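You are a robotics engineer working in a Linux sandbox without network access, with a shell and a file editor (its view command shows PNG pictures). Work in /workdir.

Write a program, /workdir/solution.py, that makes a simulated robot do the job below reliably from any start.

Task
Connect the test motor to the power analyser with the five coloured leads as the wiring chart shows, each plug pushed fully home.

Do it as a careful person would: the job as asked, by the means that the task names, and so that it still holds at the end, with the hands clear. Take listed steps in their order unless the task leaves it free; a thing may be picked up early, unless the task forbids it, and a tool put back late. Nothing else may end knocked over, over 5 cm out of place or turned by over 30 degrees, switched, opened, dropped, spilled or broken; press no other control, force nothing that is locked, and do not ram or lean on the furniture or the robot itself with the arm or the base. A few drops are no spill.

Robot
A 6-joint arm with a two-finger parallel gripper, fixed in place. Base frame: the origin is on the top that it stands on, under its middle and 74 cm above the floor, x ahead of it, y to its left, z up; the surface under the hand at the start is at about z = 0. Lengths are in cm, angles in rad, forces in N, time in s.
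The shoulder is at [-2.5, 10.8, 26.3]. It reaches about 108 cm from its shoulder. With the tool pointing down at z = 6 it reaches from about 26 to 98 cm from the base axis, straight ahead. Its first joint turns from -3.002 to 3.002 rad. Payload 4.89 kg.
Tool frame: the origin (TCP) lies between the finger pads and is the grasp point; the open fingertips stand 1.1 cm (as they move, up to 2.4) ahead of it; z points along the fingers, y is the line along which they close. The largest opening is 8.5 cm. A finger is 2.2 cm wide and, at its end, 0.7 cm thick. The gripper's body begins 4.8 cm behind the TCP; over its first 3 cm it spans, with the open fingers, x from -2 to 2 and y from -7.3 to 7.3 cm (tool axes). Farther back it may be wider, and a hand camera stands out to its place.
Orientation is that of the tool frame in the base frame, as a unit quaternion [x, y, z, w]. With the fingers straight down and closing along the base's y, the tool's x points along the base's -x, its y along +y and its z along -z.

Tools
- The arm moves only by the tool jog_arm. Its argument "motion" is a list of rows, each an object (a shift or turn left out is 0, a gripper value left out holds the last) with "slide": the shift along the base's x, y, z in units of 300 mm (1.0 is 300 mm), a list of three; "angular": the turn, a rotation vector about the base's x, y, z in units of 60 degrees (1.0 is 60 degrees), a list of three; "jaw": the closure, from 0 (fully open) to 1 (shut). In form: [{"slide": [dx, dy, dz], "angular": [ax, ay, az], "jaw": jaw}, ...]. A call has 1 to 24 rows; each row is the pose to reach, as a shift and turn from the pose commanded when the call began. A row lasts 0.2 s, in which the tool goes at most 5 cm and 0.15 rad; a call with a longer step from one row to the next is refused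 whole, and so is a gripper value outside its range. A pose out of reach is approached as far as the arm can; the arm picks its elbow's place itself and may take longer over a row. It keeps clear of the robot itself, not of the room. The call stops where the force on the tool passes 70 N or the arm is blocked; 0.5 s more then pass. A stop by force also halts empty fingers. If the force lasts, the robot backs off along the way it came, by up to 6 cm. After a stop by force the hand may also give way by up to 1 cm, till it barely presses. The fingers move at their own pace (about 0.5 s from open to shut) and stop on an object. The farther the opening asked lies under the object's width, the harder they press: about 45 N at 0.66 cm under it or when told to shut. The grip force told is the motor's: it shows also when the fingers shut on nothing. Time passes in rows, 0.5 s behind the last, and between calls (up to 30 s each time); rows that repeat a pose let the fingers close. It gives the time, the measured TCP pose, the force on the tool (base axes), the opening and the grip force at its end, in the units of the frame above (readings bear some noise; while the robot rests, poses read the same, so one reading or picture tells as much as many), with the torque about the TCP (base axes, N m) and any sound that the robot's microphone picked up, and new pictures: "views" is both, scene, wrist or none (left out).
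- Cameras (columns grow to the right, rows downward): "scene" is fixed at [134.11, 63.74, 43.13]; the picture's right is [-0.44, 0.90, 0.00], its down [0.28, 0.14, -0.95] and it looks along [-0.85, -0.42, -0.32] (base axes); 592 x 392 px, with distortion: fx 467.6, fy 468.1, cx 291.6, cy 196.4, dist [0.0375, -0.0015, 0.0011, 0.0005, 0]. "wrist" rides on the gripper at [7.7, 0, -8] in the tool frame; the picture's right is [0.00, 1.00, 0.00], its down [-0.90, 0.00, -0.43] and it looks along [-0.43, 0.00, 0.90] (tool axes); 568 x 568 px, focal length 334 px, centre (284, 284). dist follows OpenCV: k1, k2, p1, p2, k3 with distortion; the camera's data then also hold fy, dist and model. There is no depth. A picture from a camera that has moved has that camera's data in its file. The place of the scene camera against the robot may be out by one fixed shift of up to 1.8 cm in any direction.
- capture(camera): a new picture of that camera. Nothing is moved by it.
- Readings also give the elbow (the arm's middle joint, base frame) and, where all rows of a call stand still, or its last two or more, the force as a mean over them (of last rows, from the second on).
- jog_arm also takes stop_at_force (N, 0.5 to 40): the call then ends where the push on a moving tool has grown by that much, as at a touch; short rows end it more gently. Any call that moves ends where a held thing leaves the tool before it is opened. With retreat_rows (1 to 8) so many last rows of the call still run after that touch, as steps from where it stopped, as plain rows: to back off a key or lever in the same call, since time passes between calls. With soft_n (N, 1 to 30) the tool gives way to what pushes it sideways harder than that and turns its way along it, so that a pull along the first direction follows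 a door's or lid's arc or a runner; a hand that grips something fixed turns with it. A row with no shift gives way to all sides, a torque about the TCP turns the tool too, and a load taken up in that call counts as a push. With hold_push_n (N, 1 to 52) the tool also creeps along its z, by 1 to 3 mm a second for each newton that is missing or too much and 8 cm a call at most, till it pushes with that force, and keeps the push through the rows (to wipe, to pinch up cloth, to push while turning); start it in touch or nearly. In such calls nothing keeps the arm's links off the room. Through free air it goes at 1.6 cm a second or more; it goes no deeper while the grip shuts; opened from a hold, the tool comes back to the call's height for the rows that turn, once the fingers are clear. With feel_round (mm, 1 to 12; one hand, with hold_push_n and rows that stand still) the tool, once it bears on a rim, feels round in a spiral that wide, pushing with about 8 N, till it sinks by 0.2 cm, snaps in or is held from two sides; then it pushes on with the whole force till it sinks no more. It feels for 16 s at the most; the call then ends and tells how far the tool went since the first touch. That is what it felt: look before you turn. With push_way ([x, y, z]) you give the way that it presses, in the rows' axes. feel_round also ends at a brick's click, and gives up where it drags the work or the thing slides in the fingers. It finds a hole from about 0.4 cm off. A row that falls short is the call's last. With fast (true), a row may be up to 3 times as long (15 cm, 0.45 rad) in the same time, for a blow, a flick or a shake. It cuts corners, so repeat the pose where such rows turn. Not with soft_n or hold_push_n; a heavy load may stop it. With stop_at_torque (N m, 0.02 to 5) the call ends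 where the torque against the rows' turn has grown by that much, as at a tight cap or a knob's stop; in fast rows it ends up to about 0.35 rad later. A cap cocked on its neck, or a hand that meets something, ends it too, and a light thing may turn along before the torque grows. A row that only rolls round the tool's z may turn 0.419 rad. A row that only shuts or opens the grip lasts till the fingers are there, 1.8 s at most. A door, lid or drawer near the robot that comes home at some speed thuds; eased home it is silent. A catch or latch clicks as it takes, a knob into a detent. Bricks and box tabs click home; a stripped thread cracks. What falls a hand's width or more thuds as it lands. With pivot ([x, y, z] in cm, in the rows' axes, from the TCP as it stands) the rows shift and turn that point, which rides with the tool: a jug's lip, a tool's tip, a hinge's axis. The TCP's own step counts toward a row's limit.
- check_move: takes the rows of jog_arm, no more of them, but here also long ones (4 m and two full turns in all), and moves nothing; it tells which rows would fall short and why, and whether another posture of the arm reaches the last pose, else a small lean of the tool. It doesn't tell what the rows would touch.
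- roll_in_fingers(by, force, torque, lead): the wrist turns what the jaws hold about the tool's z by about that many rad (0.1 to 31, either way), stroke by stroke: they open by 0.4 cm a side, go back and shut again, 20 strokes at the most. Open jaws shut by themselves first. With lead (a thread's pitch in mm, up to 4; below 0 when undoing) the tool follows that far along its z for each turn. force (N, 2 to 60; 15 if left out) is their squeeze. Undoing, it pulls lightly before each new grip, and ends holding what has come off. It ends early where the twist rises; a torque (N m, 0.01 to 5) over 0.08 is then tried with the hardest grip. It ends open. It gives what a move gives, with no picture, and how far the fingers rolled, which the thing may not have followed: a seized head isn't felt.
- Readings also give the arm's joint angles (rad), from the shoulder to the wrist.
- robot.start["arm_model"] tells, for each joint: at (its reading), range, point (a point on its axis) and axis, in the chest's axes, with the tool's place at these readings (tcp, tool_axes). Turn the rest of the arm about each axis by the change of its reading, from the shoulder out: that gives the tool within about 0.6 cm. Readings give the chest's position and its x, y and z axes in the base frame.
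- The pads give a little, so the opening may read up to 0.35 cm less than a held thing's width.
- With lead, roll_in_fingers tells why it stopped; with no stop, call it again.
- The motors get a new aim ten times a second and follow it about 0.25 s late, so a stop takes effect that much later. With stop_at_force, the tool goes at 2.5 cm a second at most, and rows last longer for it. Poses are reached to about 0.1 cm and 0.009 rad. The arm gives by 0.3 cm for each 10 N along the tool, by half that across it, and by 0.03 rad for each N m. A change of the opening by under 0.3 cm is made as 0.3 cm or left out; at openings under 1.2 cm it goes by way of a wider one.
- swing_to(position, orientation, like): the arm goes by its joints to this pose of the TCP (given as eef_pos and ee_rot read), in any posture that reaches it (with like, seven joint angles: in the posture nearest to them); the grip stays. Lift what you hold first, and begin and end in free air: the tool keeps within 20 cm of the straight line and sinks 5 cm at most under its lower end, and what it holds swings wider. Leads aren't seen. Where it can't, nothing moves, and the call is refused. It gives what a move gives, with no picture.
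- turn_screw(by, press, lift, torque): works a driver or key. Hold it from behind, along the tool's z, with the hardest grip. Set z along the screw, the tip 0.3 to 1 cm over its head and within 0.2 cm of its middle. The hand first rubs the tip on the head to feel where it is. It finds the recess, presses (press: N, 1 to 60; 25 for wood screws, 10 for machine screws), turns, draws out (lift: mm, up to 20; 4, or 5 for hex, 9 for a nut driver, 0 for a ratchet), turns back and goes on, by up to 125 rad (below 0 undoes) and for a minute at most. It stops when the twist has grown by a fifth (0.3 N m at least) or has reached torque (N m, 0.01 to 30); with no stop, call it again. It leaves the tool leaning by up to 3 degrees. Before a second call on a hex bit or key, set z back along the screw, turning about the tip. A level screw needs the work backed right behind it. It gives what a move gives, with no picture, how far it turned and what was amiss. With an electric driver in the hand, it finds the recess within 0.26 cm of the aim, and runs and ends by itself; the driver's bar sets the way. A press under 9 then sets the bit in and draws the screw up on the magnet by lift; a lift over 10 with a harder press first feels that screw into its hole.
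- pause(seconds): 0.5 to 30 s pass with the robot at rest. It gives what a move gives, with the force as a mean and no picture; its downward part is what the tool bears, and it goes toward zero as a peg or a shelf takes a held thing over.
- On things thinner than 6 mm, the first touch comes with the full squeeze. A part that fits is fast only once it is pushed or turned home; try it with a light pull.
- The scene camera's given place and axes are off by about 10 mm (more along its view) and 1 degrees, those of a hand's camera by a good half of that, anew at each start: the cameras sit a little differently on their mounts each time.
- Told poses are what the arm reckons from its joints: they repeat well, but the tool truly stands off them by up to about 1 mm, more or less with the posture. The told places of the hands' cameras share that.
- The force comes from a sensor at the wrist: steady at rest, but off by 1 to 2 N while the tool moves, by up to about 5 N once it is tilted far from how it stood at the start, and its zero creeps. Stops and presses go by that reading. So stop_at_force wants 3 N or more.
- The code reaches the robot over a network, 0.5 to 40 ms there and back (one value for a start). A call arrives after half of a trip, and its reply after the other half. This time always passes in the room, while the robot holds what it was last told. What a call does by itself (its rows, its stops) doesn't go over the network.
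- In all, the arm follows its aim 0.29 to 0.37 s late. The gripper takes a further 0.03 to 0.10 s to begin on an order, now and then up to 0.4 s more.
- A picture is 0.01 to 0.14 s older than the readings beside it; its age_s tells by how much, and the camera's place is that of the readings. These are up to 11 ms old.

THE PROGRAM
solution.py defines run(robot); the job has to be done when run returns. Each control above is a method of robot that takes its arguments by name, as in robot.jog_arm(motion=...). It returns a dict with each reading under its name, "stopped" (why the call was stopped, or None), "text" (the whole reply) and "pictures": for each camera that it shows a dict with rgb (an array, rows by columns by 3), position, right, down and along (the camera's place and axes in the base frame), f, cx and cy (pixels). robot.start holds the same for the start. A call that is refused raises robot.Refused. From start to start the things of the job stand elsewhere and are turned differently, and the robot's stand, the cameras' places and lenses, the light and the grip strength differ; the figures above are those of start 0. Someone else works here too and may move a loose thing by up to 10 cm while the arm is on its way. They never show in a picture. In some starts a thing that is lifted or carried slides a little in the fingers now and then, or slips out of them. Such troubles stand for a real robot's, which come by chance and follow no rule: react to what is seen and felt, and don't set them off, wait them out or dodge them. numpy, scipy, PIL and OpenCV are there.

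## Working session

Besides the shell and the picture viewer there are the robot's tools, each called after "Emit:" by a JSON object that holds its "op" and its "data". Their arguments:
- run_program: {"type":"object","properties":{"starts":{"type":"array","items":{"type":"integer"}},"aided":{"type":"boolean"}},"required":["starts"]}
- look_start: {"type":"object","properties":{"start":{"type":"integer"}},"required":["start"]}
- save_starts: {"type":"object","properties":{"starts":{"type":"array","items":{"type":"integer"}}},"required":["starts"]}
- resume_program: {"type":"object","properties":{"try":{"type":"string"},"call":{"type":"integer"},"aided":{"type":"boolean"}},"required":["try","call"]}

Start 0 reads:
time_s: 0.0
eef_pos: [43.94, 46.9, 34.65]
ee_rot: [0.0, 1.0, 0.001, 0.0]
ft_force: [0.0, 0.0, 0.0]
ft_torque: [0.0, 0.0, 0.0]
width: 8.53
gripper_force: 0.1
joint angles: [0.667, 0.251, 0.0, 1.541, 1.792, 1.571, 0.667]
elbow: [13.9, 7.11, 67.51]
chest position: [-0.0, -0.0, 26.3]
chest axes: [[1.0, -0.0004, 0.0], [0.0004, 1.0, 0.0], [0.0, 0.0, 1.0]]
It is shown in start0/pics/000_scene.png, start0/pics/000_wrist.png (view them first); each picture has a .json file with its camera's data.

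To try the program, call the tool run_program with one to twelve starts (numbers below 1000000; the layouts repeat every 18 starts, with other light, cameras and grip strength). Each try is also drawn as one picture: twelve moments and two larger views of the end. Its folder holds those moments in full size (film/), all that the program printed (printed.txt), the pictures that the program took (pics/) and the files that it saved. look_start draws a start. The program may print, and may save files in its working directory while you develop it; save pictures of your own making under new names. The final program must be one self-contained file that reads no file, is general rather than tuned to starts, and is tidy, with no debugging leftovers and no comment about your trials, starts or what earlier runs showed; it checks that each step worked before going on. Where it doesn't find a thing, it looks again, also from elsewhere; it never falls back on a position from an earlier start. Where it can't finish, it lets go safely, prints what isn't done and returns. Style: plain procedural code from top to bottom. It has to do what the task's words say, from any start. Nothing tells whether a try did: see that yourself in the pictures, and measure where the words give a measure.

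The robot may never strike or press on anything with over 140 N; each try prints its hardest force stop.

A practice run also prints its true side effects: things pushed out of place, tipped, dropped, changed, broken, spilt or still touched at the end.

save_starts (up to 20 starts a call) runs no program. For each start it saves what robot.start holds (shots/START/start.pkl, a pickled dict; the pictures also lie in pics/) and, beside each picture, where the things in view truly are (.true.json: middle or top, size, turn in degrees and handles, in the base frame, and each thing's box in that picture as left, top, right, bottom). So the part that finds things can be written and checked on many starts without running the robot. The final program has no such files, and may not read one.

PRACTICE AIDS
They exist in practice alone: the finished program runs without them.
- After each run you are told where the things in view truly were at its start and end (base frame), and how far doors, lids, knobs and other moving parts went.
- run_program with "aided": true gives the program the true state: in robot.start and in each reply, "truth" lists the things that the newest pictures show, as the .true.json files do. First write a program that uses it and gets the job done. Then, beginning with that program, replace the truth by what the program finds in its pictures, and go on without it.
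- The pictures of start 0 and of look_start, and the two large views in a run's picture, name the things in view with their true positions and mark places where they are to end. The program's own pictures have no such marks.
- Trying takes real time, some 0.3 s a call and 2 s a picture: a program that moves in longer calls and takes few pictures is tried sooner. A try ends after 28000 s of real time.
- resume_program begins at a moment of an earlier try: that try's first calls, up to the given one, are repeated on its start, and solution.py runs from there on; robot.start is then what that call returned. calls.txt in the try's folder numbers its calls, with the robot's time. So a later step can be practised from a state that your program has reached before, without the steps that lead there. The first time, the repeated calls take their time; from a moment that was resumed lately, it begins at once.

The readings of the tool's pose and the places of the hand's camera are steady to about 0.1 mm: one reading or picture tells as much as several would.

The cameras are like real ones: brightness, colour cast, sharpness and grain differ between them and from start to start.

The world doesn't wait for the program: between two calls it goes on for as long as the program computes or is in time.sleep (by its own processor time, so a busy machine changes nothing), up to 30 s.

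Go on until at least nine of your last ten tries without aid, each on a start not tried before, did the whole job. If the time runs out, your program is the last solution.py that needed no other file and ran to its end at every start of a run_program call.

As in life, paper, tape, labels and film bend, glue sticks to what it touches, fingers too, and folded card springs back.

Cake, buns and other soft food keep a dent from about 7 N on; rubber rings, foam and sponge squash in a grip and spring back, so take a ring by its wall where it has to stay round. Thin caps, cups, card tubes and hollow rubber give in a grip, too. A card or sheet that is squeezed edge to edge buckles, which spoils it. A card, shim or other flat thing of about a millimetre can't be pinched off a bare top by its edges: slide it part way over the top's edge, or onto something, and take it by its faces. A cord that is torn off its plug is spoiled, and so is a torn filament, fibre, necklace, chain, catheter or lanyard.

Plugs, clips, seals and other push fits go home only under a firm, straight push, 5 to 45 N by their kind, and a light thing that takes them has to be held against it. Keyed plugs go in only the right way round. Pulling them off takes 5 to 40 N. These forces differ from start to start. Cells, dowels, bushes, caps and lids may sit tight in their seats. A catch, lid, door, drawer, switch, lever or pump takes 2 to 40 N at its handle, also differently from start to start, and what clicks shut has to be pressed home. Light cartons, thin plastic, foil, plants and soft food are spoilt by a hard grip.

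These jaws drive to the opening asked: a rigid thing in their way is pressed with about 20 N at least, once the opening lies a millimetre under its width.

```bash
cd /workdir; ls -laR . | head -50; cat start0/pics/*.json; nproc; free -g; python3 -V; pip list 2>/dev/null
```

```text
.:
total 16
drwxr-xr-x  4 agent agent 4096 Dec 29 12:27 .
drwxr-xr-x 22 root  root  4096 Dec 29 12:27 ..
drwxr-xr-x  2 agent agent 4096 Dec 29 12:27 pics
drwxr-xr-x  3 agent agent 4096 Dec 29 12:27 start0

./pics:
total 8
drwxr-xr-x 2 agent agent 4096 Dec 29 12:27 .
drwxr-xr-x 4 agent agent 4096 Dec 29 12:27 ..

./start0:
total 12
drwxr-xr-x 3 agent agent 4096 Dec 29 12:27 .
drwxr-xr-x 4 agent agent 4096 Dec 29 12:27 ..
drwxr-xr-x 2 agent agent 4096 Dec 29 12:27 pics

./start0/pics:
total 868
drwxr-xr-x 2 agent agent   4096 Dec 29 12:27 .
drwxr-xr-x 3 agent agent   4096 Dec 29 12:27 ..
-rw-r--r-- 1 agent agent    274 Jan  1  1970 000_scene.json
-rw-r--r-- 1 agent agent 374105 Jan  1  1970 000_scene.png
-rw-r--r-- 1 agent agent    193 Jan  1  1970 000_wrist.json
-rw-r--r-- 1 agent agent 492027 Jan  1  1970 000_wrist.png
{"position": [134.11, 63.74, 43.13], "right": [-0.4442, 0.8959, 0.0], "down": [0.2834, 0.1405, -0.9486], "along": [-0.8499, -0.4214, -0.3164], "f": 467.6, "cx": 291.6, "cy": 196.4, "fy": 468.1, "dist": [0.0375, -0.0015, 0.0011, 0.0005, 0], "model": "radial", "age_s": 0.097}{"position": [36.27, 47.05, 42.55], "right": [-0.0002, 1.0, 0.0007], "down": [0.9023, -0.0002, 0.4313], "along": [0.4313, 0.0007, -0.9023], "f": 334.1, "cx": 284.0, "cy": 284.0, "age_s": 0.083}2
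               total        used        free      shared  buff/cache   available
Mem:               3           0           3           0           0           3
Swap:              0           0           0
Python 3.13.15
```

View /workdir/start0/pics/000_scene.png

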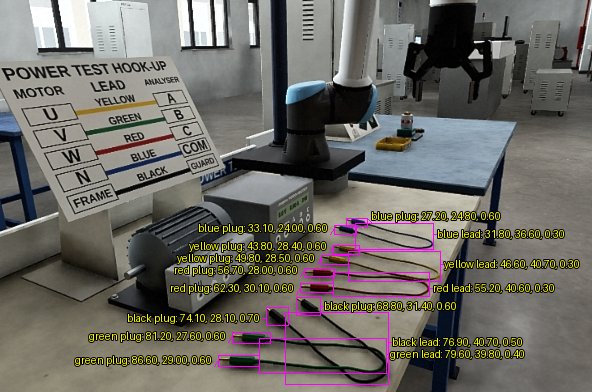

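View /workdir/start0/pics/000_wrist.png

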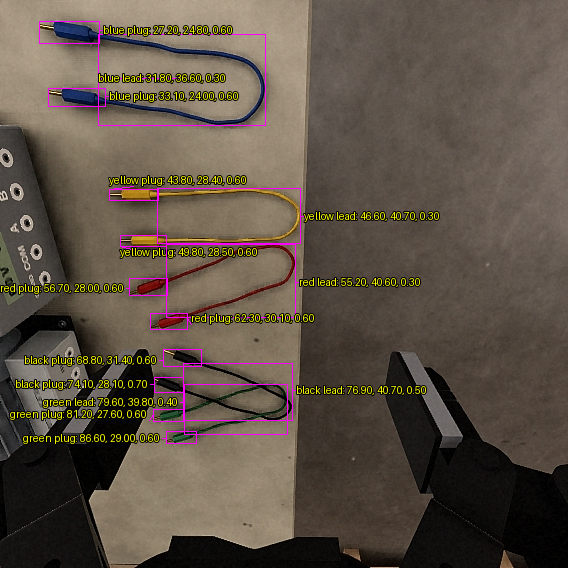

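Emit:
{"op": "save_starts", "data": {"starts": [0,1,2,3,4,5,6,7,8,9,10,11,12,13,14,15,16,17]}}

```text
shots/0: start.pkl, pics/000_scene.true.json, pics/000_wrist.true.json
shots/1: start.pkl, pics/000_scene.true.json, pics/000_wrist.true.json
shots/2: start.pkl, pics/000_scene.true.json, pics/000_wrist.true.json
shots/3: start.pkl, pics/000_scene.true.json, pics/000_wrist.true.json
shots/4: start.pkl, pics/000_scene.true.json, pics/000_wrist.true.json
shots/5: start.pkl, pics/000_scene.true.json, pics/000_wrist.true.json
shots/6: start.pkl, pics/000_scene.true.json, pics/000_wrist.true.json
shots/7: start.pkl, pics/000_scene.true.json, pics/000_wrist.true.json
shots/8: start.pkl, pics/000_scene.true.json, pics/000_wrist.true.json
shots/9: start.pkl, pics/000_scene.true.json, pics/000_wrist.true.json
shots/10: start.pkl, pics/000_scene.true.json, pics/000_wrist.true.json
shots/11: start.pkl, pics/000_scene.true.json, pics/000_wrist.true.json
shots/12: start.pkl, pics/000_scene.true.json, pics/000_wrist.true.json
shots/13: start.pkl, pics/000_scene.true.json, pics/000_wrist.true.json
shots/14: start.pkl, pics/000_scene.true.json, pics/000_wrist.true.json
shots/15: start.pkl, pics/000_scene.true.json, pics/000_wrist.true.json
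shots/16: start.pkl, pics/000_scene.true.json, pics/000_wrist.true.json
shots/17: start.pkl, pics/000_scene.true.json, pics/000_wrist.true.json
```

```bash
cd /workdir; mkdir -p v; python3 -c "
import cv2,numpy as np,pickle
for cam,n,c in (('scene',6,2),('wrist',6,3)):
  for b in range(3):
    ims=[]
    for s in range(b*6,b*6+6):
        d=pickle.load(open(f'shots/{s}/start.pkl','rb'))
        im=d['pictures'][cam]['rgb'][:,:,::-1].copy()
        cv2.putText(im,str(s),(5,20),0,0.7,(0,0,255),2)
        ims.append(im)
    H=max(i.shape[0] for i in ims);W=max(i.shape[1] for i in ims)
    ims=[np.pad(i,((0,H-i.shape[0]),(0,W-i.shape[1]),(0,0))) for i in ims]
    cv2.imwrite(f'v/{cam}{b}.png',np.vstack([np.hstack(ims[i:i+3]) for i in (0,3)]))
for s in range(18):
    d=pickle.load(open(f'shots/{s}/start.pkl','rb'))
    p=d['pictures']
    print(s,d['eef_pos'],d['ee_rot'],p['scene']['position'],p['scene']['rgb'].shape,p['wrist']['rgb'].shape,p['wrist']['f'],p['wrist'].get('dist'),d['arm_model']['point'][0],d['chest position'])
"
```

```text
0 [43.94, 46.9, 34.65] [0.0, 1.0, 0.001, 0.0] [134.11  63.74  43.13] (392, 592, 3) (568, 568, 3) 334.1 None [6.0, 0.0, 0.0] [-0.0, -0.0, 26.3]
1 [37.11, 24.28, 35.86] [-0.001, 1.0, 0.0, -0.001] [107.24  54.02  88.6 ] (392, 592, 3) (568, 568, 3) 334.1 None [6.0, 0.0, 0.0] [0.0, -0.0, 26.31]
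2 [34.23, 47.95, 32.15] [0.0, 1.0, 0.0, -0.001] [121.81  68.33 117.77] (392, 592, 3) (568, 568, 3) 334.1 None [6.0, 0.0, 0.0] [0.01, -0.01, 26.3]
3 [31.22, 53.14, 40.79] [0.0, 1.0, 0.0, 0.001] [ 1.69 82.62 67.11] (392, 592, 3) (568, 568, 3) 334.1 None [6.0, 0.0, 0.0] [-0.0, 0.01, 26.29]
4 [45.49, 10.94, 31.51] [0.0, 1.0, 0.0, 0.0] [-15.88  57.45  36.32] (392, 592, 3) (568, 568, 3) 334.1 None [6.0, 0.0, 0.0] [0.02, 0.01, 26.3]
5 [41.17, 28.19, 35.59] [-0.003, 1.0, 0.001, -0.001] [103.37  53.47  87.82] (392, 592, 3) (568, 568, 3) 334.1 None [6.0, 0.0, 0.0] [0.0, -0.02, 26.3]
6 [25.52, -35.04, 36.56] [0.0, 1.0, 0.0, 0.0] [110.14 -56.93  83.6 ] (392, 592, 3) (568, 568, 3) 334.1 None [6.0, 0.0, 0.0] [-0.01, -0.01, 26.31]
7 [47.37, 41.48, 32.05] [0.0, 1.0, 0.002, 0.001] [151.87  85.88  41.26] (392, 592, 3) (568, 568, 3) 334.1 None [6.0, 0.0, 0.0] [0.01, -0.01, 26.29]
8 [18.59, 47.85, 34.47] [0.001, 1.0, 0.0, -0.001] [126.23  83.88 154.09] (392, 592, 3) (568, 568, 3) 334.1 None [6.0, 0.0, 0.0] [0.01, 0.01, 26.31]
9 [45.39, 13.71, 31.17] [0.001, 1.0, 0.0, 0.0] [129.86 -81.36  45.57] (392, 592, 3) (568, 568, 3) 334.1 None [6.0, 0.0, 0.0] [-0.01, -0.0, 26.29]
10 [38.59, 29.23, 34.89] [0.001, 1.0, 0.0, -0.002] [129.82  80.08  34.54] (392, 592, 3) (568, 568, 3) 334.1 None [6.0, 0.0, 0.0] [-0.01, -0.0, 26.3]
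11 [47.38, -2.68, 39.63] [0.0, 1.0, 0.0, 0.0] [105.06  50.61  81.1 ] (392, 592, 3) (568, 568, 3) 334.1 None [6.0, 0.0, 0.0] [0.01, -0.01, 26.3]
12 [37.21, 42.37, 34.91] [0.0, 1.0, 0.0, 0.0] [140.6   47.09  37.94] (392, 592, 3) (568, 568, 3) 334.1 None [6.0, 0.0, 0.0] [-0.01, 0.01, 26.31]
13 [36.76, -12.63, 31.31] [-0.001, 1.0, -0.001, 0.001] [ 3.1  47.9  85.29] (392, 592, 3) (568, 568, 3) 334.1 None [6.0, 0.0, 0.0] [-0.01, 0.01, 26.29]
14 [40.24, 49.79, 36.68] [0.0, 1.0, 0.0, 0.0] [-10.35  55.98  74.53] (392, 592, 3) (568, 568, 3) 334.1 None [6.0, 0.0, 0.0] [0.02, -0.0, 26.28]
15 [12.2, 56.09, 39.36] [0.0, 1.0, 0.0, 0.0] [-38.74  49.91  45.16] (392, 592, 3) (568, 568, 3) 334.1 None [6.0, 0.0, 0.0] [0.01, 0.01, 26.29]
16 [52.07, 9.03, 40.83] [0.001, 1.0, 0.0, 0.0] [-12.18  52.47  71.85] (392, 592, 3) (568, 568, 3) 334.1 None [6.0, 0.0, 0.0] [-0.01, -0.0, 26.3]
17 [35.29, 33.57, 31.74] [0.001, 1.0, 0.0, 0.0] [-4.55 82.54 52.54] (392, 592, 3) (568, 568, 3) 334.1 None [6.0, 0.0, 0.0] [0.0, -0.01, 26.3]
```

View /workdir/v/scene0.png

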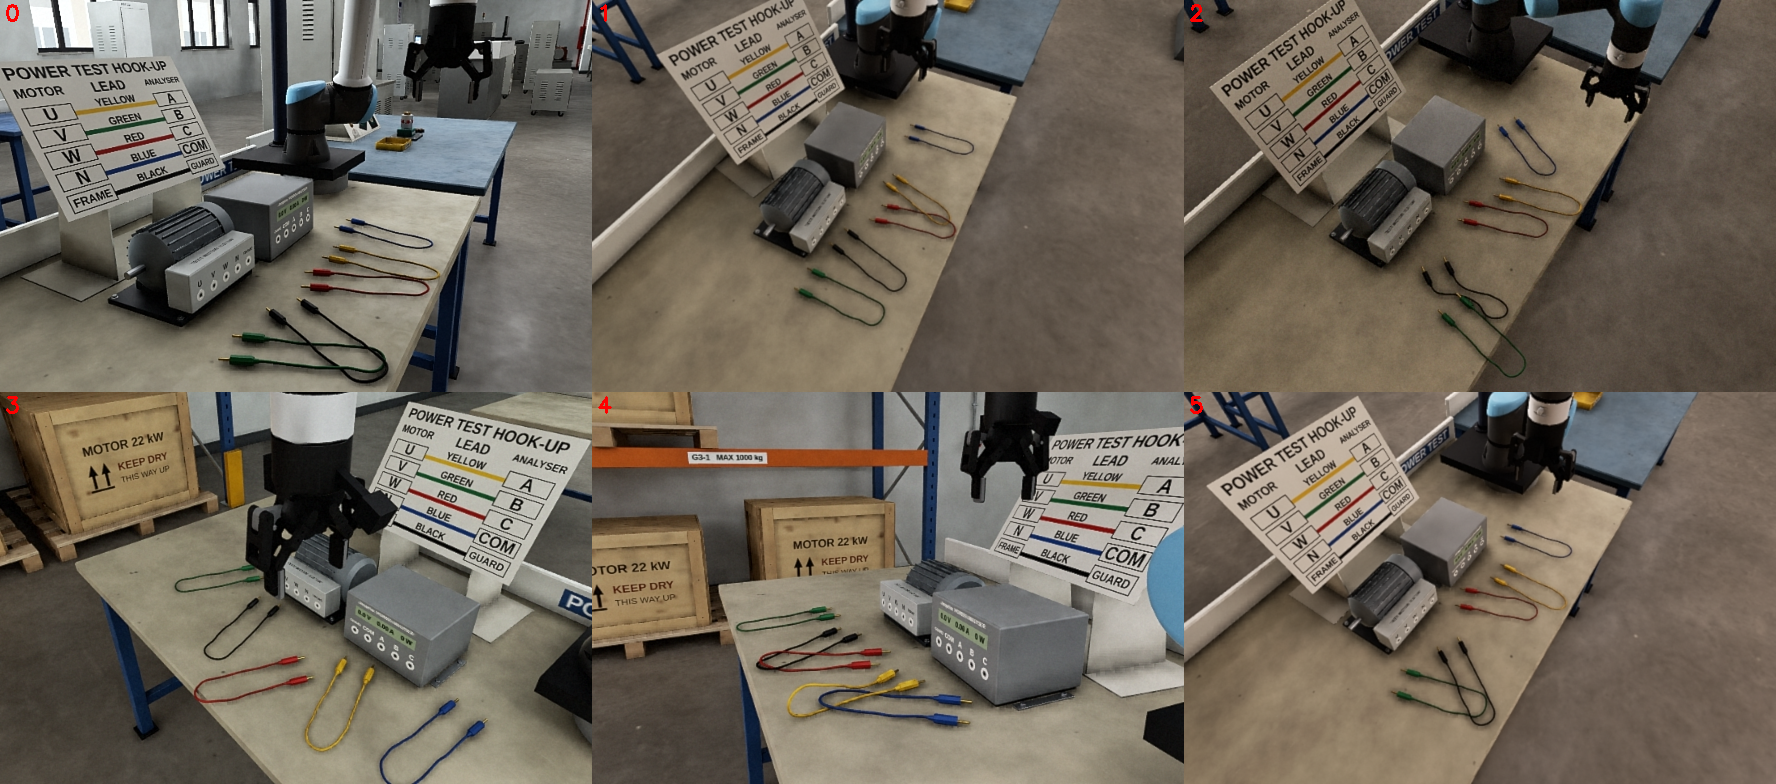

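View /workdir/v/scene1.png

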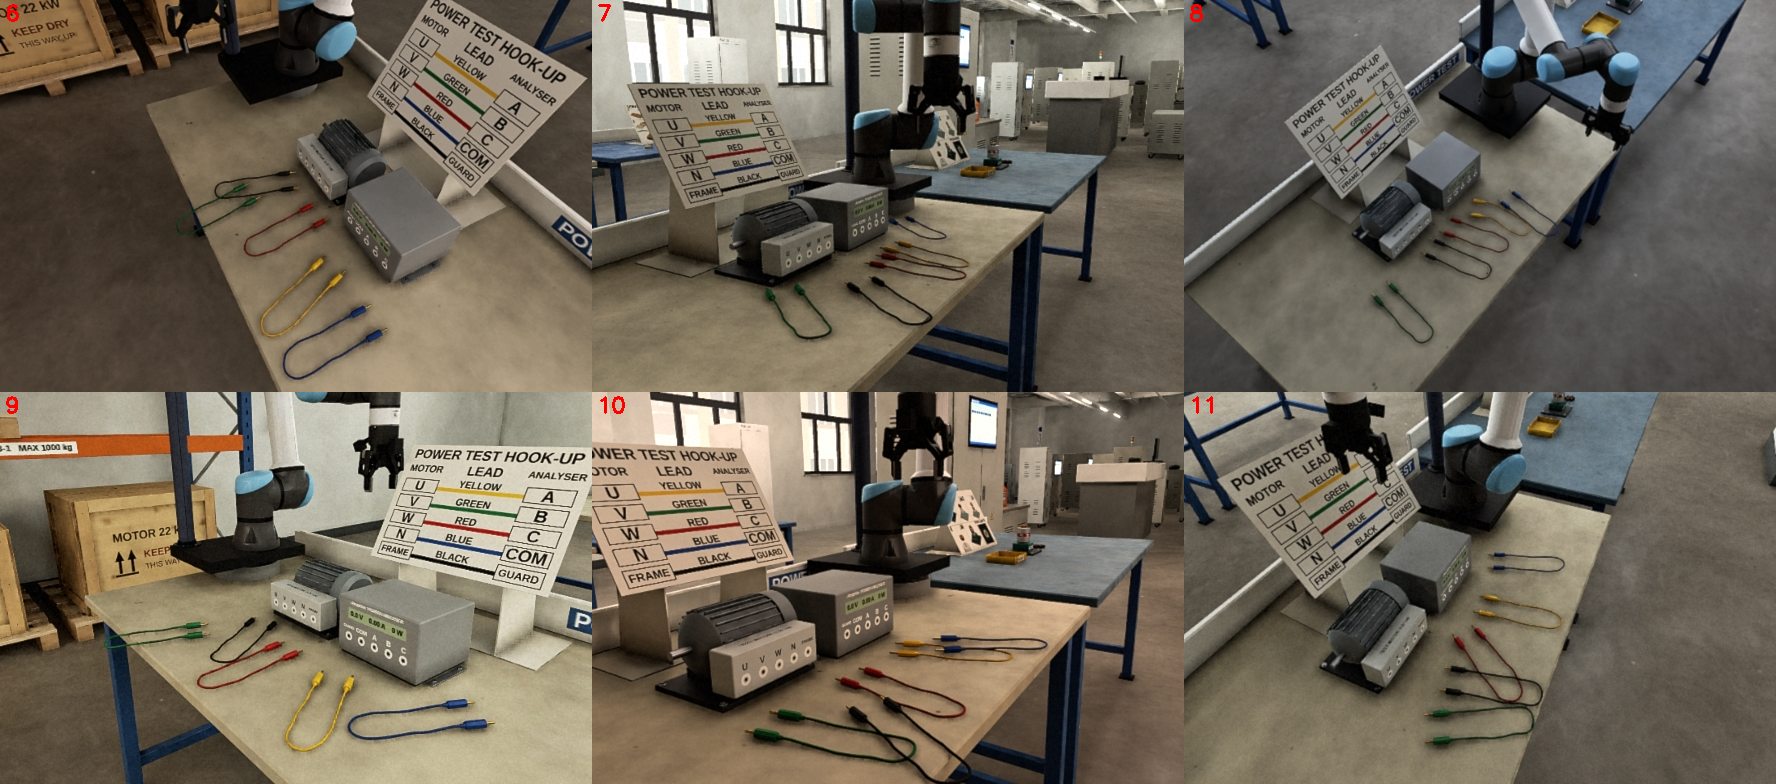

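View /workdir/v/scene2.png

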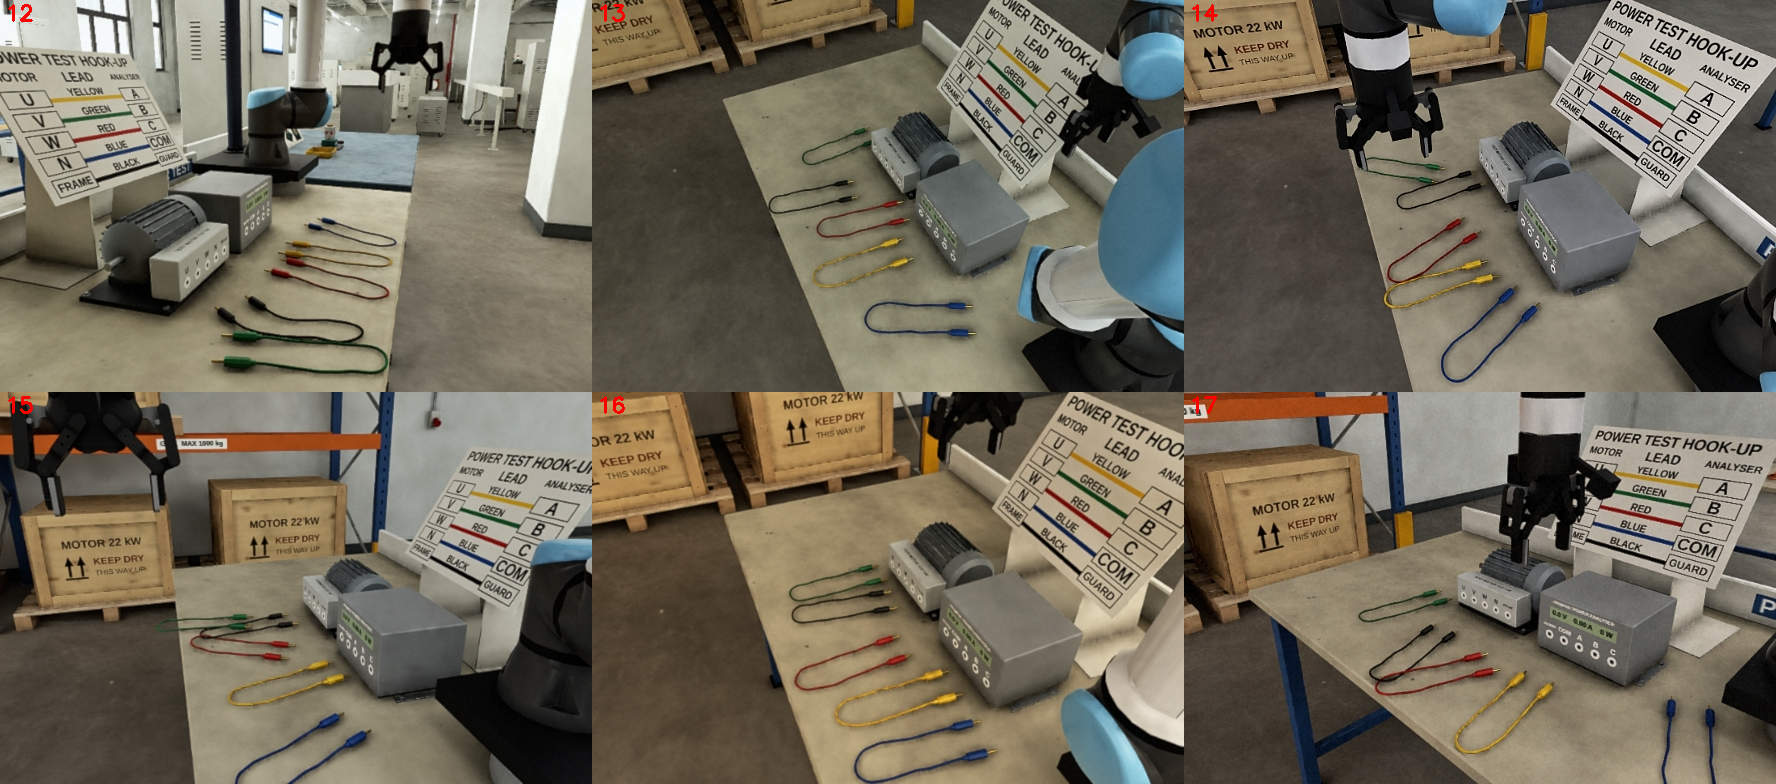

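View /workdir/v/wrist0.png

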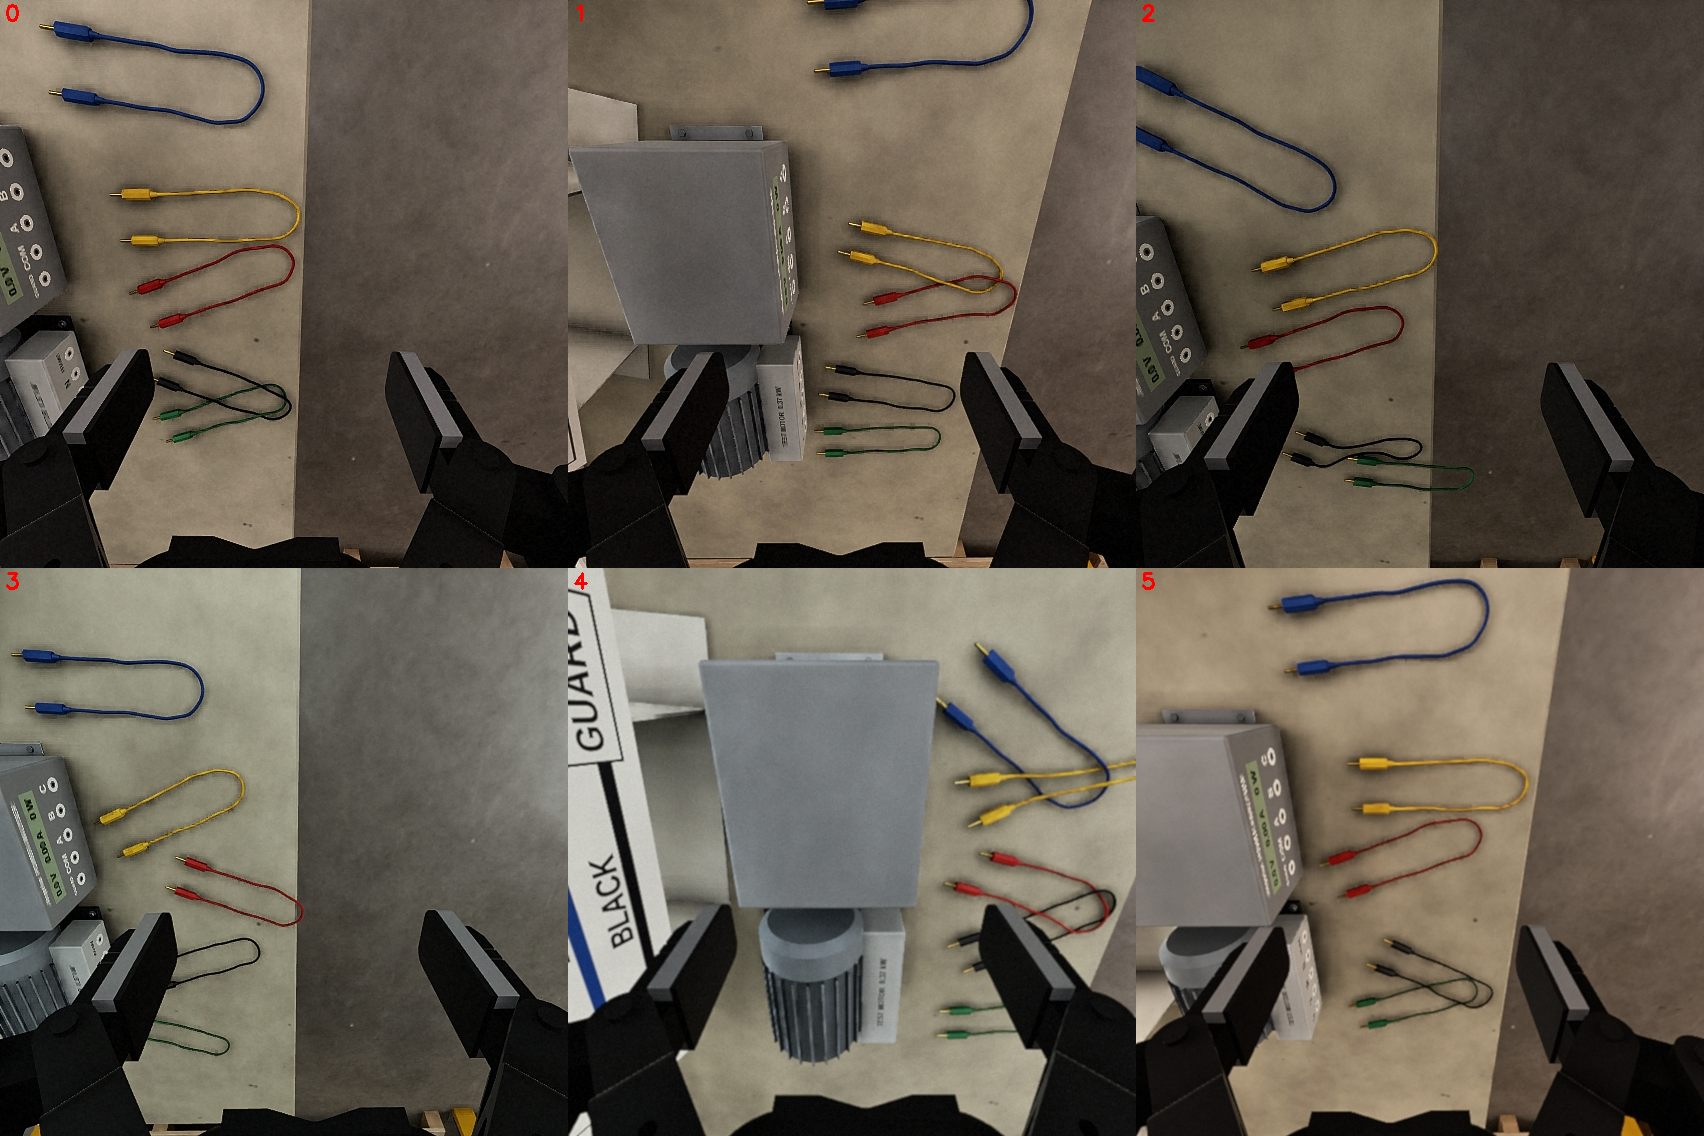

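```bash
cd /workdir; python3 -c "
import json
for s in range(18):
    T={}
    for c in ('scene','wrist'):
        for t in json.load(open(f'shots/{s}/pics/000_{c}.true.json'))['things']:
            T[(t['name'],tuple(t['centre']))]=t
    print('--',s)
    for k,t in sorted(T.items()):
        if 'lead' in t['name']: continue
        print('  ',t['name'],t['centre'],t.get('yaw'),t.get('tilt'),end=';')
    print()
"
```

```text
-- 0
   black plug [68.8, 31.4, 0.6] 155.0 90;   black plug [74.1, 28.1, 0.7] 154.0 89;   blue plug [27.2, 24.8, 0.6] 172.0 90;   blue plug [33.1, 24.0, 0.6] 172.0 90;   green plug [81.2, 27.6, 0.6] -162.0 90;   green plug [86.6, 29.0, 0.6] -158.0 90;   red plug [56.7, 28.0, 0.6] -159.0 90;   red plug [62.3, 30.1, 0.6] -159.0 90;   yellow plug [43.8, 28.4, 0.6] -179.0 90;   yellow plug [49.8, 28.5, 0.6] -179.0 90;
-- 1
   black plug [66.0, 23.2, 0.6] 167.0 90;   black plug [71.9, 21.9, 0.6] 167.0 90;   blue plug [17.8, 23.0, 0.6] -176.0 90;   blue plug [23.8, 23.5, 0.6] -176.0 90;   green plug [80.4, 20.8, 0.6] -179.0 90;   green plug [86.4, 20.9, 0.6] -179.0 90;   red plug [52.8, 29.3, 0.6] -164.0 90;   red plug [58.7, 28.3, 0.6] -165.0 90;   wiring chart [45.7, -14.0, 20.8] 167.0 0;   yellow plug [41.9, 27.1, 0.6] 167.0 90;   yellow plug [46.0, 25.6, 0.6] 165.0 90;
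-- 2
   black plug [74.0, 29.6, 0.6] 149.0 90;   black plug [79.1, 26.5, 0.6] 149.0 90;   blue plug [22.2, 20.6, 0.6] 153.0 90;   blue plug [27.5, 17.8, 0.6] 153.0 90;   green plug [79.5, 38.0, 0.7] 169.0 90;   green plug [85.4, 36.8, 0.6] 169.0 90;   red plug [54.5, 24.7, 0.6] -161.0 90;   red plug [60.2, 26.6, 0.6] -161.0 90;   yellow plug [42.6, 29.0, 0.6] -165.0 90;   yellow plug [48.4, 30.6, 0.6] -165.0 90;
-- 3
   black plug [69.6, 27.3, 0.6] -162.0 90;   black plug [75.3, 29.1, 0.6] -162.0 90;   blue plug [19.1, 22.0, 0.6] 176.0 90;   blue plug [25.1, 21.6, 0.6] 176.0 90;   green plug [83.6, 22.4, 0.6] 156.0 90;   green plug [89.1, 19.9, 0.6] 156.0 90;   red plug [48.3, 38.0, 0.6] 156.0 90;   red plug [53.8, 35.6, 0.6] 156.0 90;   yellow plug [40.3, 26.4, 0.6] -157.0 90;   yellow plug [45.9, 28.8, 0.6] -157.0 90;
-- 4
   black plug [71.2, 27.9, 0.6] -156.0 90;   black plug [76.1, 30.8, 0.6] -153.0 90;   blue plug [35.4, 25.5, 0.6] 143.0 90;   blue plug [40.2, 22.0, 0.6] 145.0 90;   green plug [86.0, 28.4, 0.6] -177.0 90;   green plug [92.0, 28.7, 0.6] -177.0 90;   red plug [57.6, 30.3, 0.6] 165.0 90;   red plug [62.2, 26.1, 0.6] 163.0 90;   wiring chart [51.7, -14.6, 20.8] 175.0 0;   yellow plug [47.4, 25.8, 0.6] 6.0 90;   yellow plug [51.9, 28.0, 0.7] 50.0 90;
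-- 5
   black plug [70.7, 25.6, 0.6] 149.0 90;   black plug [75.8, 22.6, 0.7] 153.0 90;   blue plug [24.2, 15.8, 0.6] -173.0 90;   blue plug [30.1, 16.5, 0.6] -174.0 90;   green plug [83.9, 18.8, 0.6] -163.0 90;   green plug [89.6, 20.6, 0.6] -166.0 90;   red plug [54.4, 17.2, 0.6] -160.0 90;   red plug [60.1, 19.2, 0.6] -160.0 90;   yellow plug [40.9, 22.7, 0.6] -180.0 90;   yellow plug [46.9, 22.7, 0.6] -180.0 90;
-- 6
   black plug [41.3, -22.4, 0.6] -18.0 90;   black plug [47.0, -24.2, 0.6] -18.0 90;   blue plug [86.0, -26.8, 0.6] 0.0 90;   blue plug [92.0, -26.8, 0.6] 0.0 90;   green plug [40.2, -36.0, 0.7] 7.0 89;   green plug [46.2, -35.4, 0.6] 7.0 90;   red plug [55.2, -22.8, 0.6] 5.0 90;   red plug [61.2, -22.3, 0.6] 5.0 90;   yellow plug [71.3, -29.0, 0.6] 18.0 90;   yellow plug [77.0, -27.2, 0.6] 18.0 90;
-- 7
   black plug [60.7, 33.4, 0.6] 152.0 90;   black plug [66.0, 30.6, 0.6] 152.0 90;   blue plug [11.5, 16.2, 0.6] 150.0 90;   blue plug [16.7, 13.1, 0.6] 150.0 90;   green plug [72.2, 21.6, 0.6] 146.0 90;   green plug [77.2, 18.2, 0.6] 146.0 90;   red plug [46.1, 27.6, 0.6] -178.0 90;   red plug [52.1, 27.9, 0.6] -178.0 90;   yellow plug [35.0, 26.3, 0.6] 171.0 90;   yellow plug [40.9, 25.4, 0.6] 171.0 90;
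-- 8
   black plug [62.3, 18.2, 0.6] -167.0 90;   black plug [68.2, 19.6, 0.6] -167.0 90;   blue plug [30.0, 26.9, 0.6] 175.0 90;   blue plug [36.0, 26.4, 0.6] 175.0 90;   green plug [83.7, 17.9, 0.6] 173.0 90;   green plug [89.7, 17.2, 0.6] 173.0 90;   red plug [52.2, 17.0, 0.6] -163.0 90;   red plug [57.9, 18.8, 0.6] -163.0 90;   yellow plug [41.0, 18.3, 0.6] -148.0 90;   yellow plug [46.1, 21.4, 0.6] -148.0 90;
-- 9
   black plug [38.8, -23.9, 0.6] 30.0 90;   black plug [44.0, -20.9, 0.6] 30.0 90;   blue plug [92.2, -15.7, 0.6] -28.0 90;   blue plug [97.5, -18.6, 0.6] -28.0 90;   green plug [32.3, -35.5, 0.6] -24.0 90;   green plug [37.8, -37.9, 0.6] -24.0 90;   red plug [53.7, -27.3, 0.6] 4.0 90;   red plug [59.6, -26.9, 0.6] 4.0 90;   wiring chart [72.4, 14.8, 20.8] 4.0 0;   yellow plug [70.5, -29.0, 0.6] 33.0 90;   yellow plug [75.5, -25.7, 0.6] 33.0 90;
-- 10
   black plug [68.5, 41.2, 0.6] 153.0 90;   black plug [73.8, 38.6, 0.7] 155.0 89;   blue plug [35.6, 34.8, 0.6] -149.0 90;   blue plug [41.6, 38.5, 0.7] -143.0 89;   green plug [79.5, 30.0, 0.6] -168.0 90;   green plug [85.4, 31.2, 0.6] -168.0 90;   red plug [59.4, 31.5, 0.6] 173.0 90;   red plug [65.4, 30.7, 0.6] 173.0 90;   yellow plug [42.5, 29.7, 0.6] -156.0 90;   yellow plug [48.1, 31.8, 0.6] -158.0 90;
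-- 11
   black plug [60.2, 23.7, 0.7] -165.0 90;   black plug [66.0, 25.3, 0.6] -165.0 90;   blue plug [17.3, 16.8, 0.6] -159.0 90;   blue plug [22.8, 19.0, 0.6] -159.0 90;   green plug [72.0, 25.2, 0.6] -150.0 90;   green plug [77.1, 28.3, 0.6] -150.0 90;   red plug [47.9, 24.1, 0.6] 152.0 90;   red plug [52.7, 20.6, 0.6] 147.0 90;   wiring chart [43.4, -17.1, 20.8] 175.0 0;   yellow plug [35.4, 21.7, 0.6] -171.0 90;   yellow plug [41.4, 22.7, 0.6] -171.0 90;
-- 12
   black plug [75.8, 22.3, 0.6] 146.0 90;   black plug [80.8, 19.0, 0.6] 146.0 90;   blue plug [29.8, 24.9, 0.6] 158.0 90;   blue plug [35.4, 22.6, 0.6] 158.0 90;   green plug [85.8, 24.0, 0.6] -168.0 90;   green plug [91.7, 25.2, 0.6] -168.0 90;   red plug [58.0, 23.7, 0.6] 168.0 90;   red plug [63.9, 22.5, 0.6] 168.0 90;   yellow plug [48.1, 22.2, 0.6] -179.0 90;   yellow plug [54.1, 22.3, 0.6] -179.0 90;
-- 13
   black plug [69.4, 25.4, 0.6] 167.0 90;   black plug [75.2, 24.0, 0.6] 167.0 90;   blue plug [24.8, 18.7, 0.6] 151.0 90;   blue plug [30.1, 15.8, 0.6] 151.0 90;   green plug [86.8, 10.1, 0.6] -178.0 90;   green plug [92.8, 10.3, 0.6] -178.0 90;   red plug [56.5, 16.6, 0.6] 168.0 90;   red plug [62.4, 15.4, 0.6] 168.0 90;   wiring chart [62.2, -17.8, 20.8] 175.0 0;   yellow plug [45.6, 21.7, 0.6] 174.0 90;   yellow plug [51.6, 21.1, 0.6] 174.0 90;
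-- 14
   black plug [68.4, 26.1, 0.6] -175.0 90;   black plug [74.4, 26.6, 0.6] -175.0 90;   blue plug [28.9, 29.3, 0.6] -155.0 90;   blue plug [34.4, 31.9, 0.6] -155.0 90;   green plug [75.3, 37.4, 0.6] 144.0 90;   green plug [80.2, 33.9, 0.6] 144.0 90;   red plug [51.8, 33.5, 0.6] -160.0 90;   red plug [57.4, 35.5, 0.6] -159.0 90;   yellow plug [39.6, 34.6, 0.6] 175.0 90;   yellow plug [44.0, 35.5, 0.6] 177.0 90;
-- 15
   black plug [61.4, 24.2, 0.6] -179.0 90;   black plug [67.3, 25.3, 0.6] -172.0 90;   blue plug [16.8, 24.7, 0.6] -156.0 90;   blue plug [22.2, 27.2, 0.6] -156.0 90;   green plug [63.4, 35.5, 0.7] 164.0 89;   green plug [69.3, 34.1, 0.6] 167.0 90;   red plug [46.0, 31.0, 0.6] 150.0 90;   red plug [51.2, 28.0, 0.6] 152.0 90;   yellow plug [34.2, 21.6, 0.6] -169.0 90;   yellow plug [40.1, 22.8, 0.6] -169.0 90;
-- 16
   black plug [64.4, 18.8, 0.6] 169.0 90;   black plug [70.3, 17.6, 0.6] 168.0 90;   blue plug [24.5, 19.3, 0.6] 170.0 90;   blue plug [30.4, 18.3, 0.6] 170.0 90;   green plug [74.8, 16.4, 0.6] 178.0 90;   green plug [80.8, 16.1, 0.6] 178.0 90;   red plug [49.2, 22.3, 0.6] -180.0 90;   red plug [55.2, 22.3, 0.6] -180.0 90;   wiring chart [50.2, -20.7, 20.8] 175.0 0;   yellow plug [36.6, 18.1, 0.6] 175.0 90;   yellow plug [42.6, 17.6, 0.6] 175.0 90;
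-- 17
   black plug [67.5, 22.9, 0.6] -168.0 90;   black plug [73.3, 24.3, 0.6] -166.0 90;   blue plug [17.2, 8.9, 0.6] -157.0 90;   blue plug [22.7, 11.2, 0.6] -157.0 90;   green plug [82.1, 12.7, 0.6] 168.0 90;   green plug [88.0, 11.4, 0.6] 168.0 90;   red plug [52.1, 27.0, 0.6] 156.0 90;   red plug [57.6, 24.7, 0.6] 160.0 90;   yellow plug [40.6, 23.1, 0.6] -171.0 90;   yellow plug [46.5, 24.1, 0.6] -171.0 90;
```

Emit:
{"op": "look_start", "data": {"start": 9}}

```text
time_s: 0.0
eef_pos: [45.39, 13.71, 31.17]
ee_rot: [0.001, 1.0, 0.0, 0.0]
ft_force: [0.0, 0.0, 0.0]
ft_torque: [0.0, 0.0, 0.0]
width: 8.51
gripper_force: 0.1
joint angles: [0.007, -0.18, 0.0, 2.08, 1.901, 1.571, 0.009]
elbow: [-1.59, 0.6, 68.1]
chest position: [-0.01, -0.0, 26.29]
chest axes: [[1.0, 0.0, 0.0], [0.0, 1.0, 0.0], [0.0, 0.0, 1.0]]
pictures: runs/002_start9/pics/000_scene.png, runs/002_start9/pics/000_wrist.png
```

View /workdir/runs/002_start9/pics/000_scene.png

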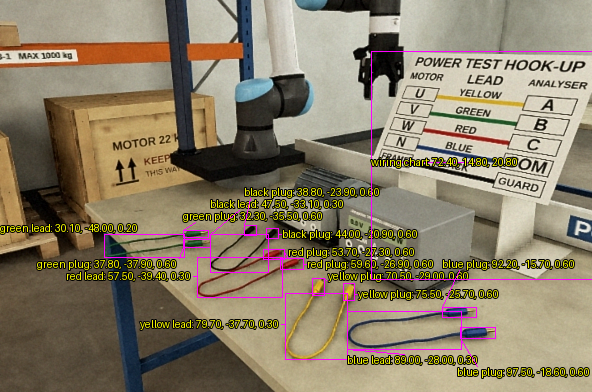

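```bash
cd /workdir; python3 -c "
import cv2,numpy as np,pickle
ims=[]
for s,b in ((9,(250,130,480,310)),(10,(60,160,330,340)),(17,(250,140,520,320)),(0,(100,160,330,340))):
    d=pickle.load(open(f'shots/{s}/start.pkl','rb'))
    im=d['pictures']['scene']['rgb'][:,:,::-1][b[1]:b[3],b[0]:b[2]]
    ims.append(cv2.resize(im,(900,int(900*im.shape[0]/im.shape[1])),interpolation=cv2.INTER_CUBIC)[:600])
cv2.imwrite('v/a.png',np.vstack([np.hstack(ims[:2]),np.hstack(ims[2:])]))
"
```

```text
(no output)
```

View /workdir/v/a.png

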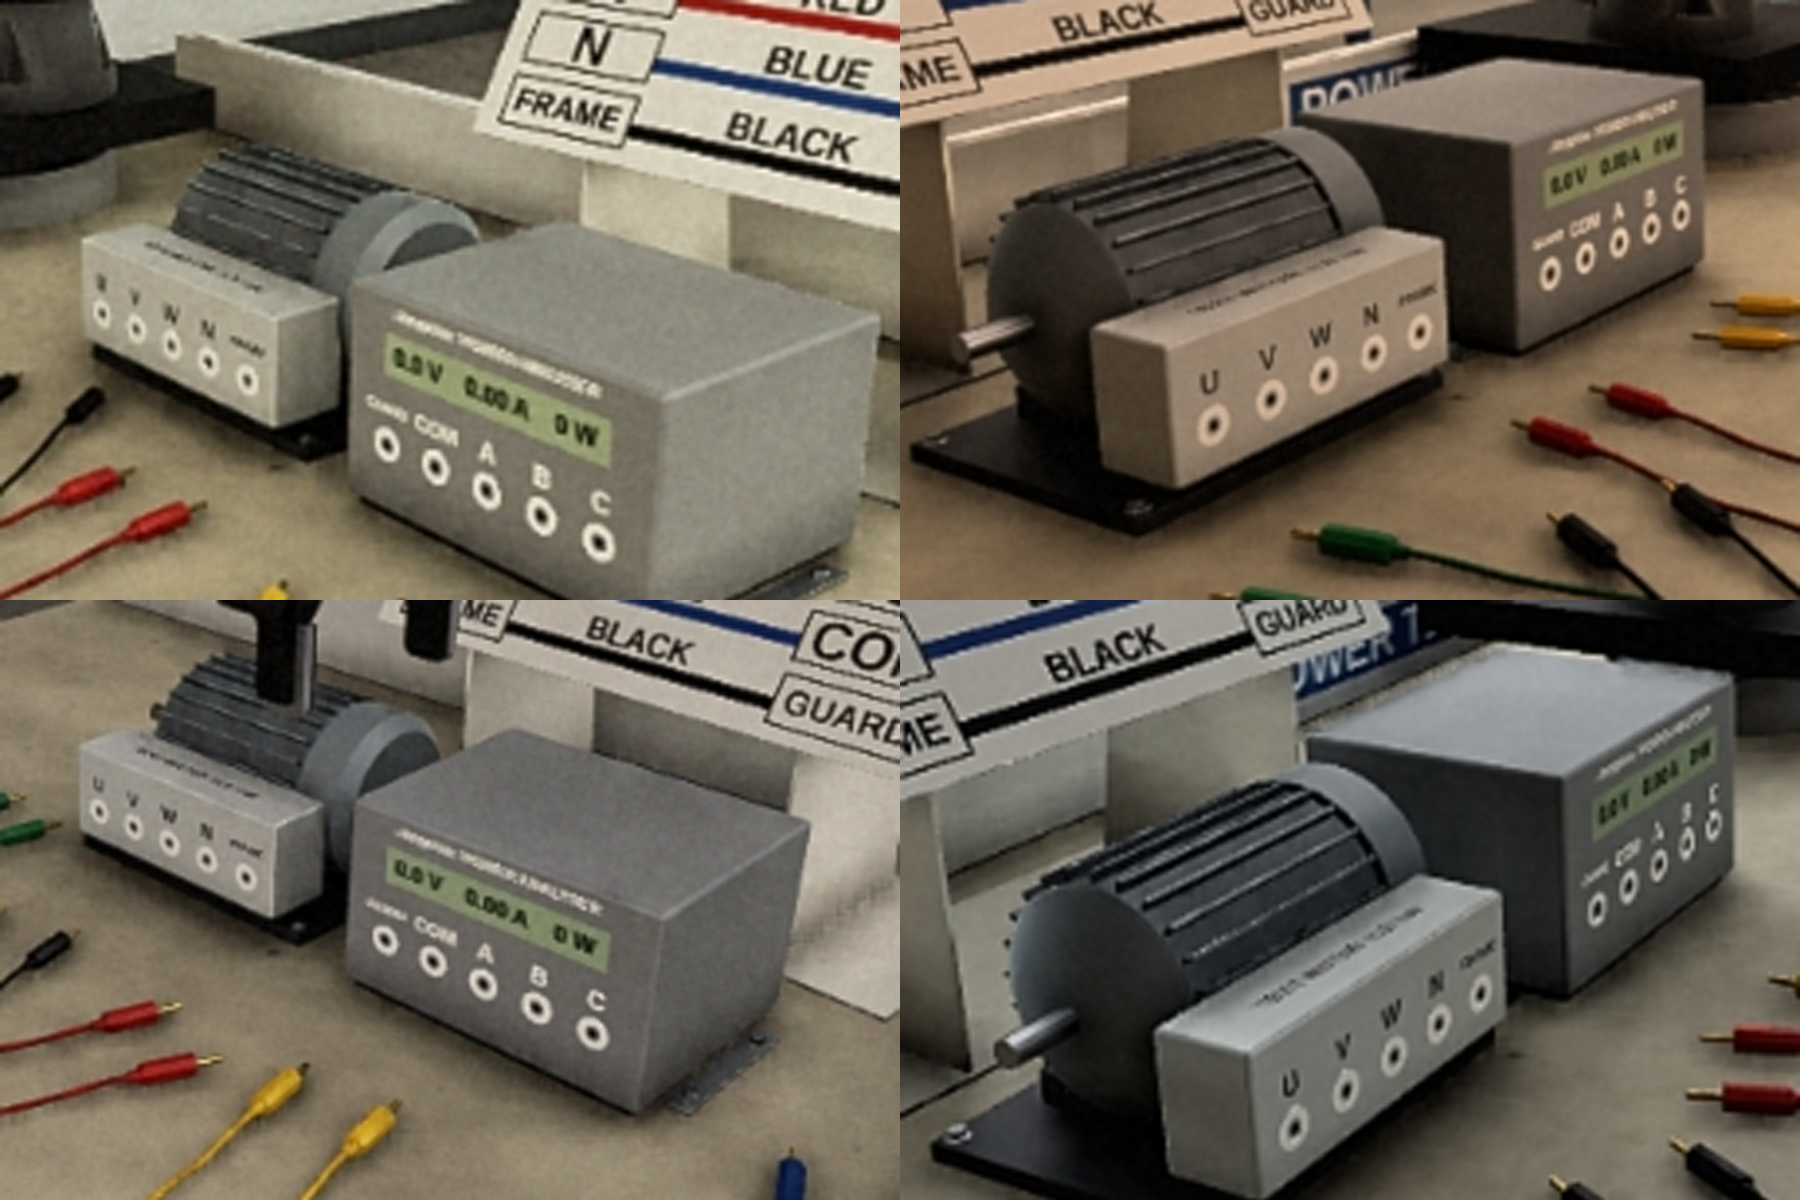

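```bash
cd /workdir; cat > geo.py <<'E'
import numpy as np, cv2, json, pickle
def ray(p,uv):
    uv=np.array(uv,float).reshape(-1,1,2)
    K=np.array([[p['f'],0,p['cx']],[0,p.get('fy',p['f']),p['cy']],[0,0,1]])
    n=cv2.undistortPoints(uv,K,np.array(p.get('dist',[0]*5),float)).reshape(-1,2)
    d=n[:,:1]*np.array(p['right'])+n[:,1:]*np.array(p['down'])+np.array(p['along'])
    return d/np.linalg.norm(d,axis=1)[:,None]
def tri(obs):
    A=np.zeros((3,3));b=np.zeros(3)
    for p,uv in obs:
        d=ray(p,uv)[0];M=np.eye(3)-np.outer(d,d);A+=M;b+=M@np.array(p['position'])
    return np.linalg.solve(A,b)
def onz(p,uv,z):
    d=ray(p,uv);o=np.array(p['position']);return o+d*((z-o[2])/d[:,2])[:,None]
E
python3 -c "
from geo import *
d=pickle.load(open('shots/0/start.pkl','rb'))['pictures']
print(tri([(d['scene'],(308,218)),(d['wrist'],(5,158))]))
print(tri([(d['scene'],(278,238)),(d['wrist'],(47,279))]))
print(tri([(d['scene'],(248,261)),(d['wrist'],(68,352))]))
print(onz(d['scene'],(201,295),4.5))
"
```

```text
[39.27500743 19.47566227  4.1902678 ]
[53.29114725 19.14651489  4.18253412]
[64.5491174  18.47651066  3.75079381]
[[81.30415905 21.40066852  4.5       ]]
```

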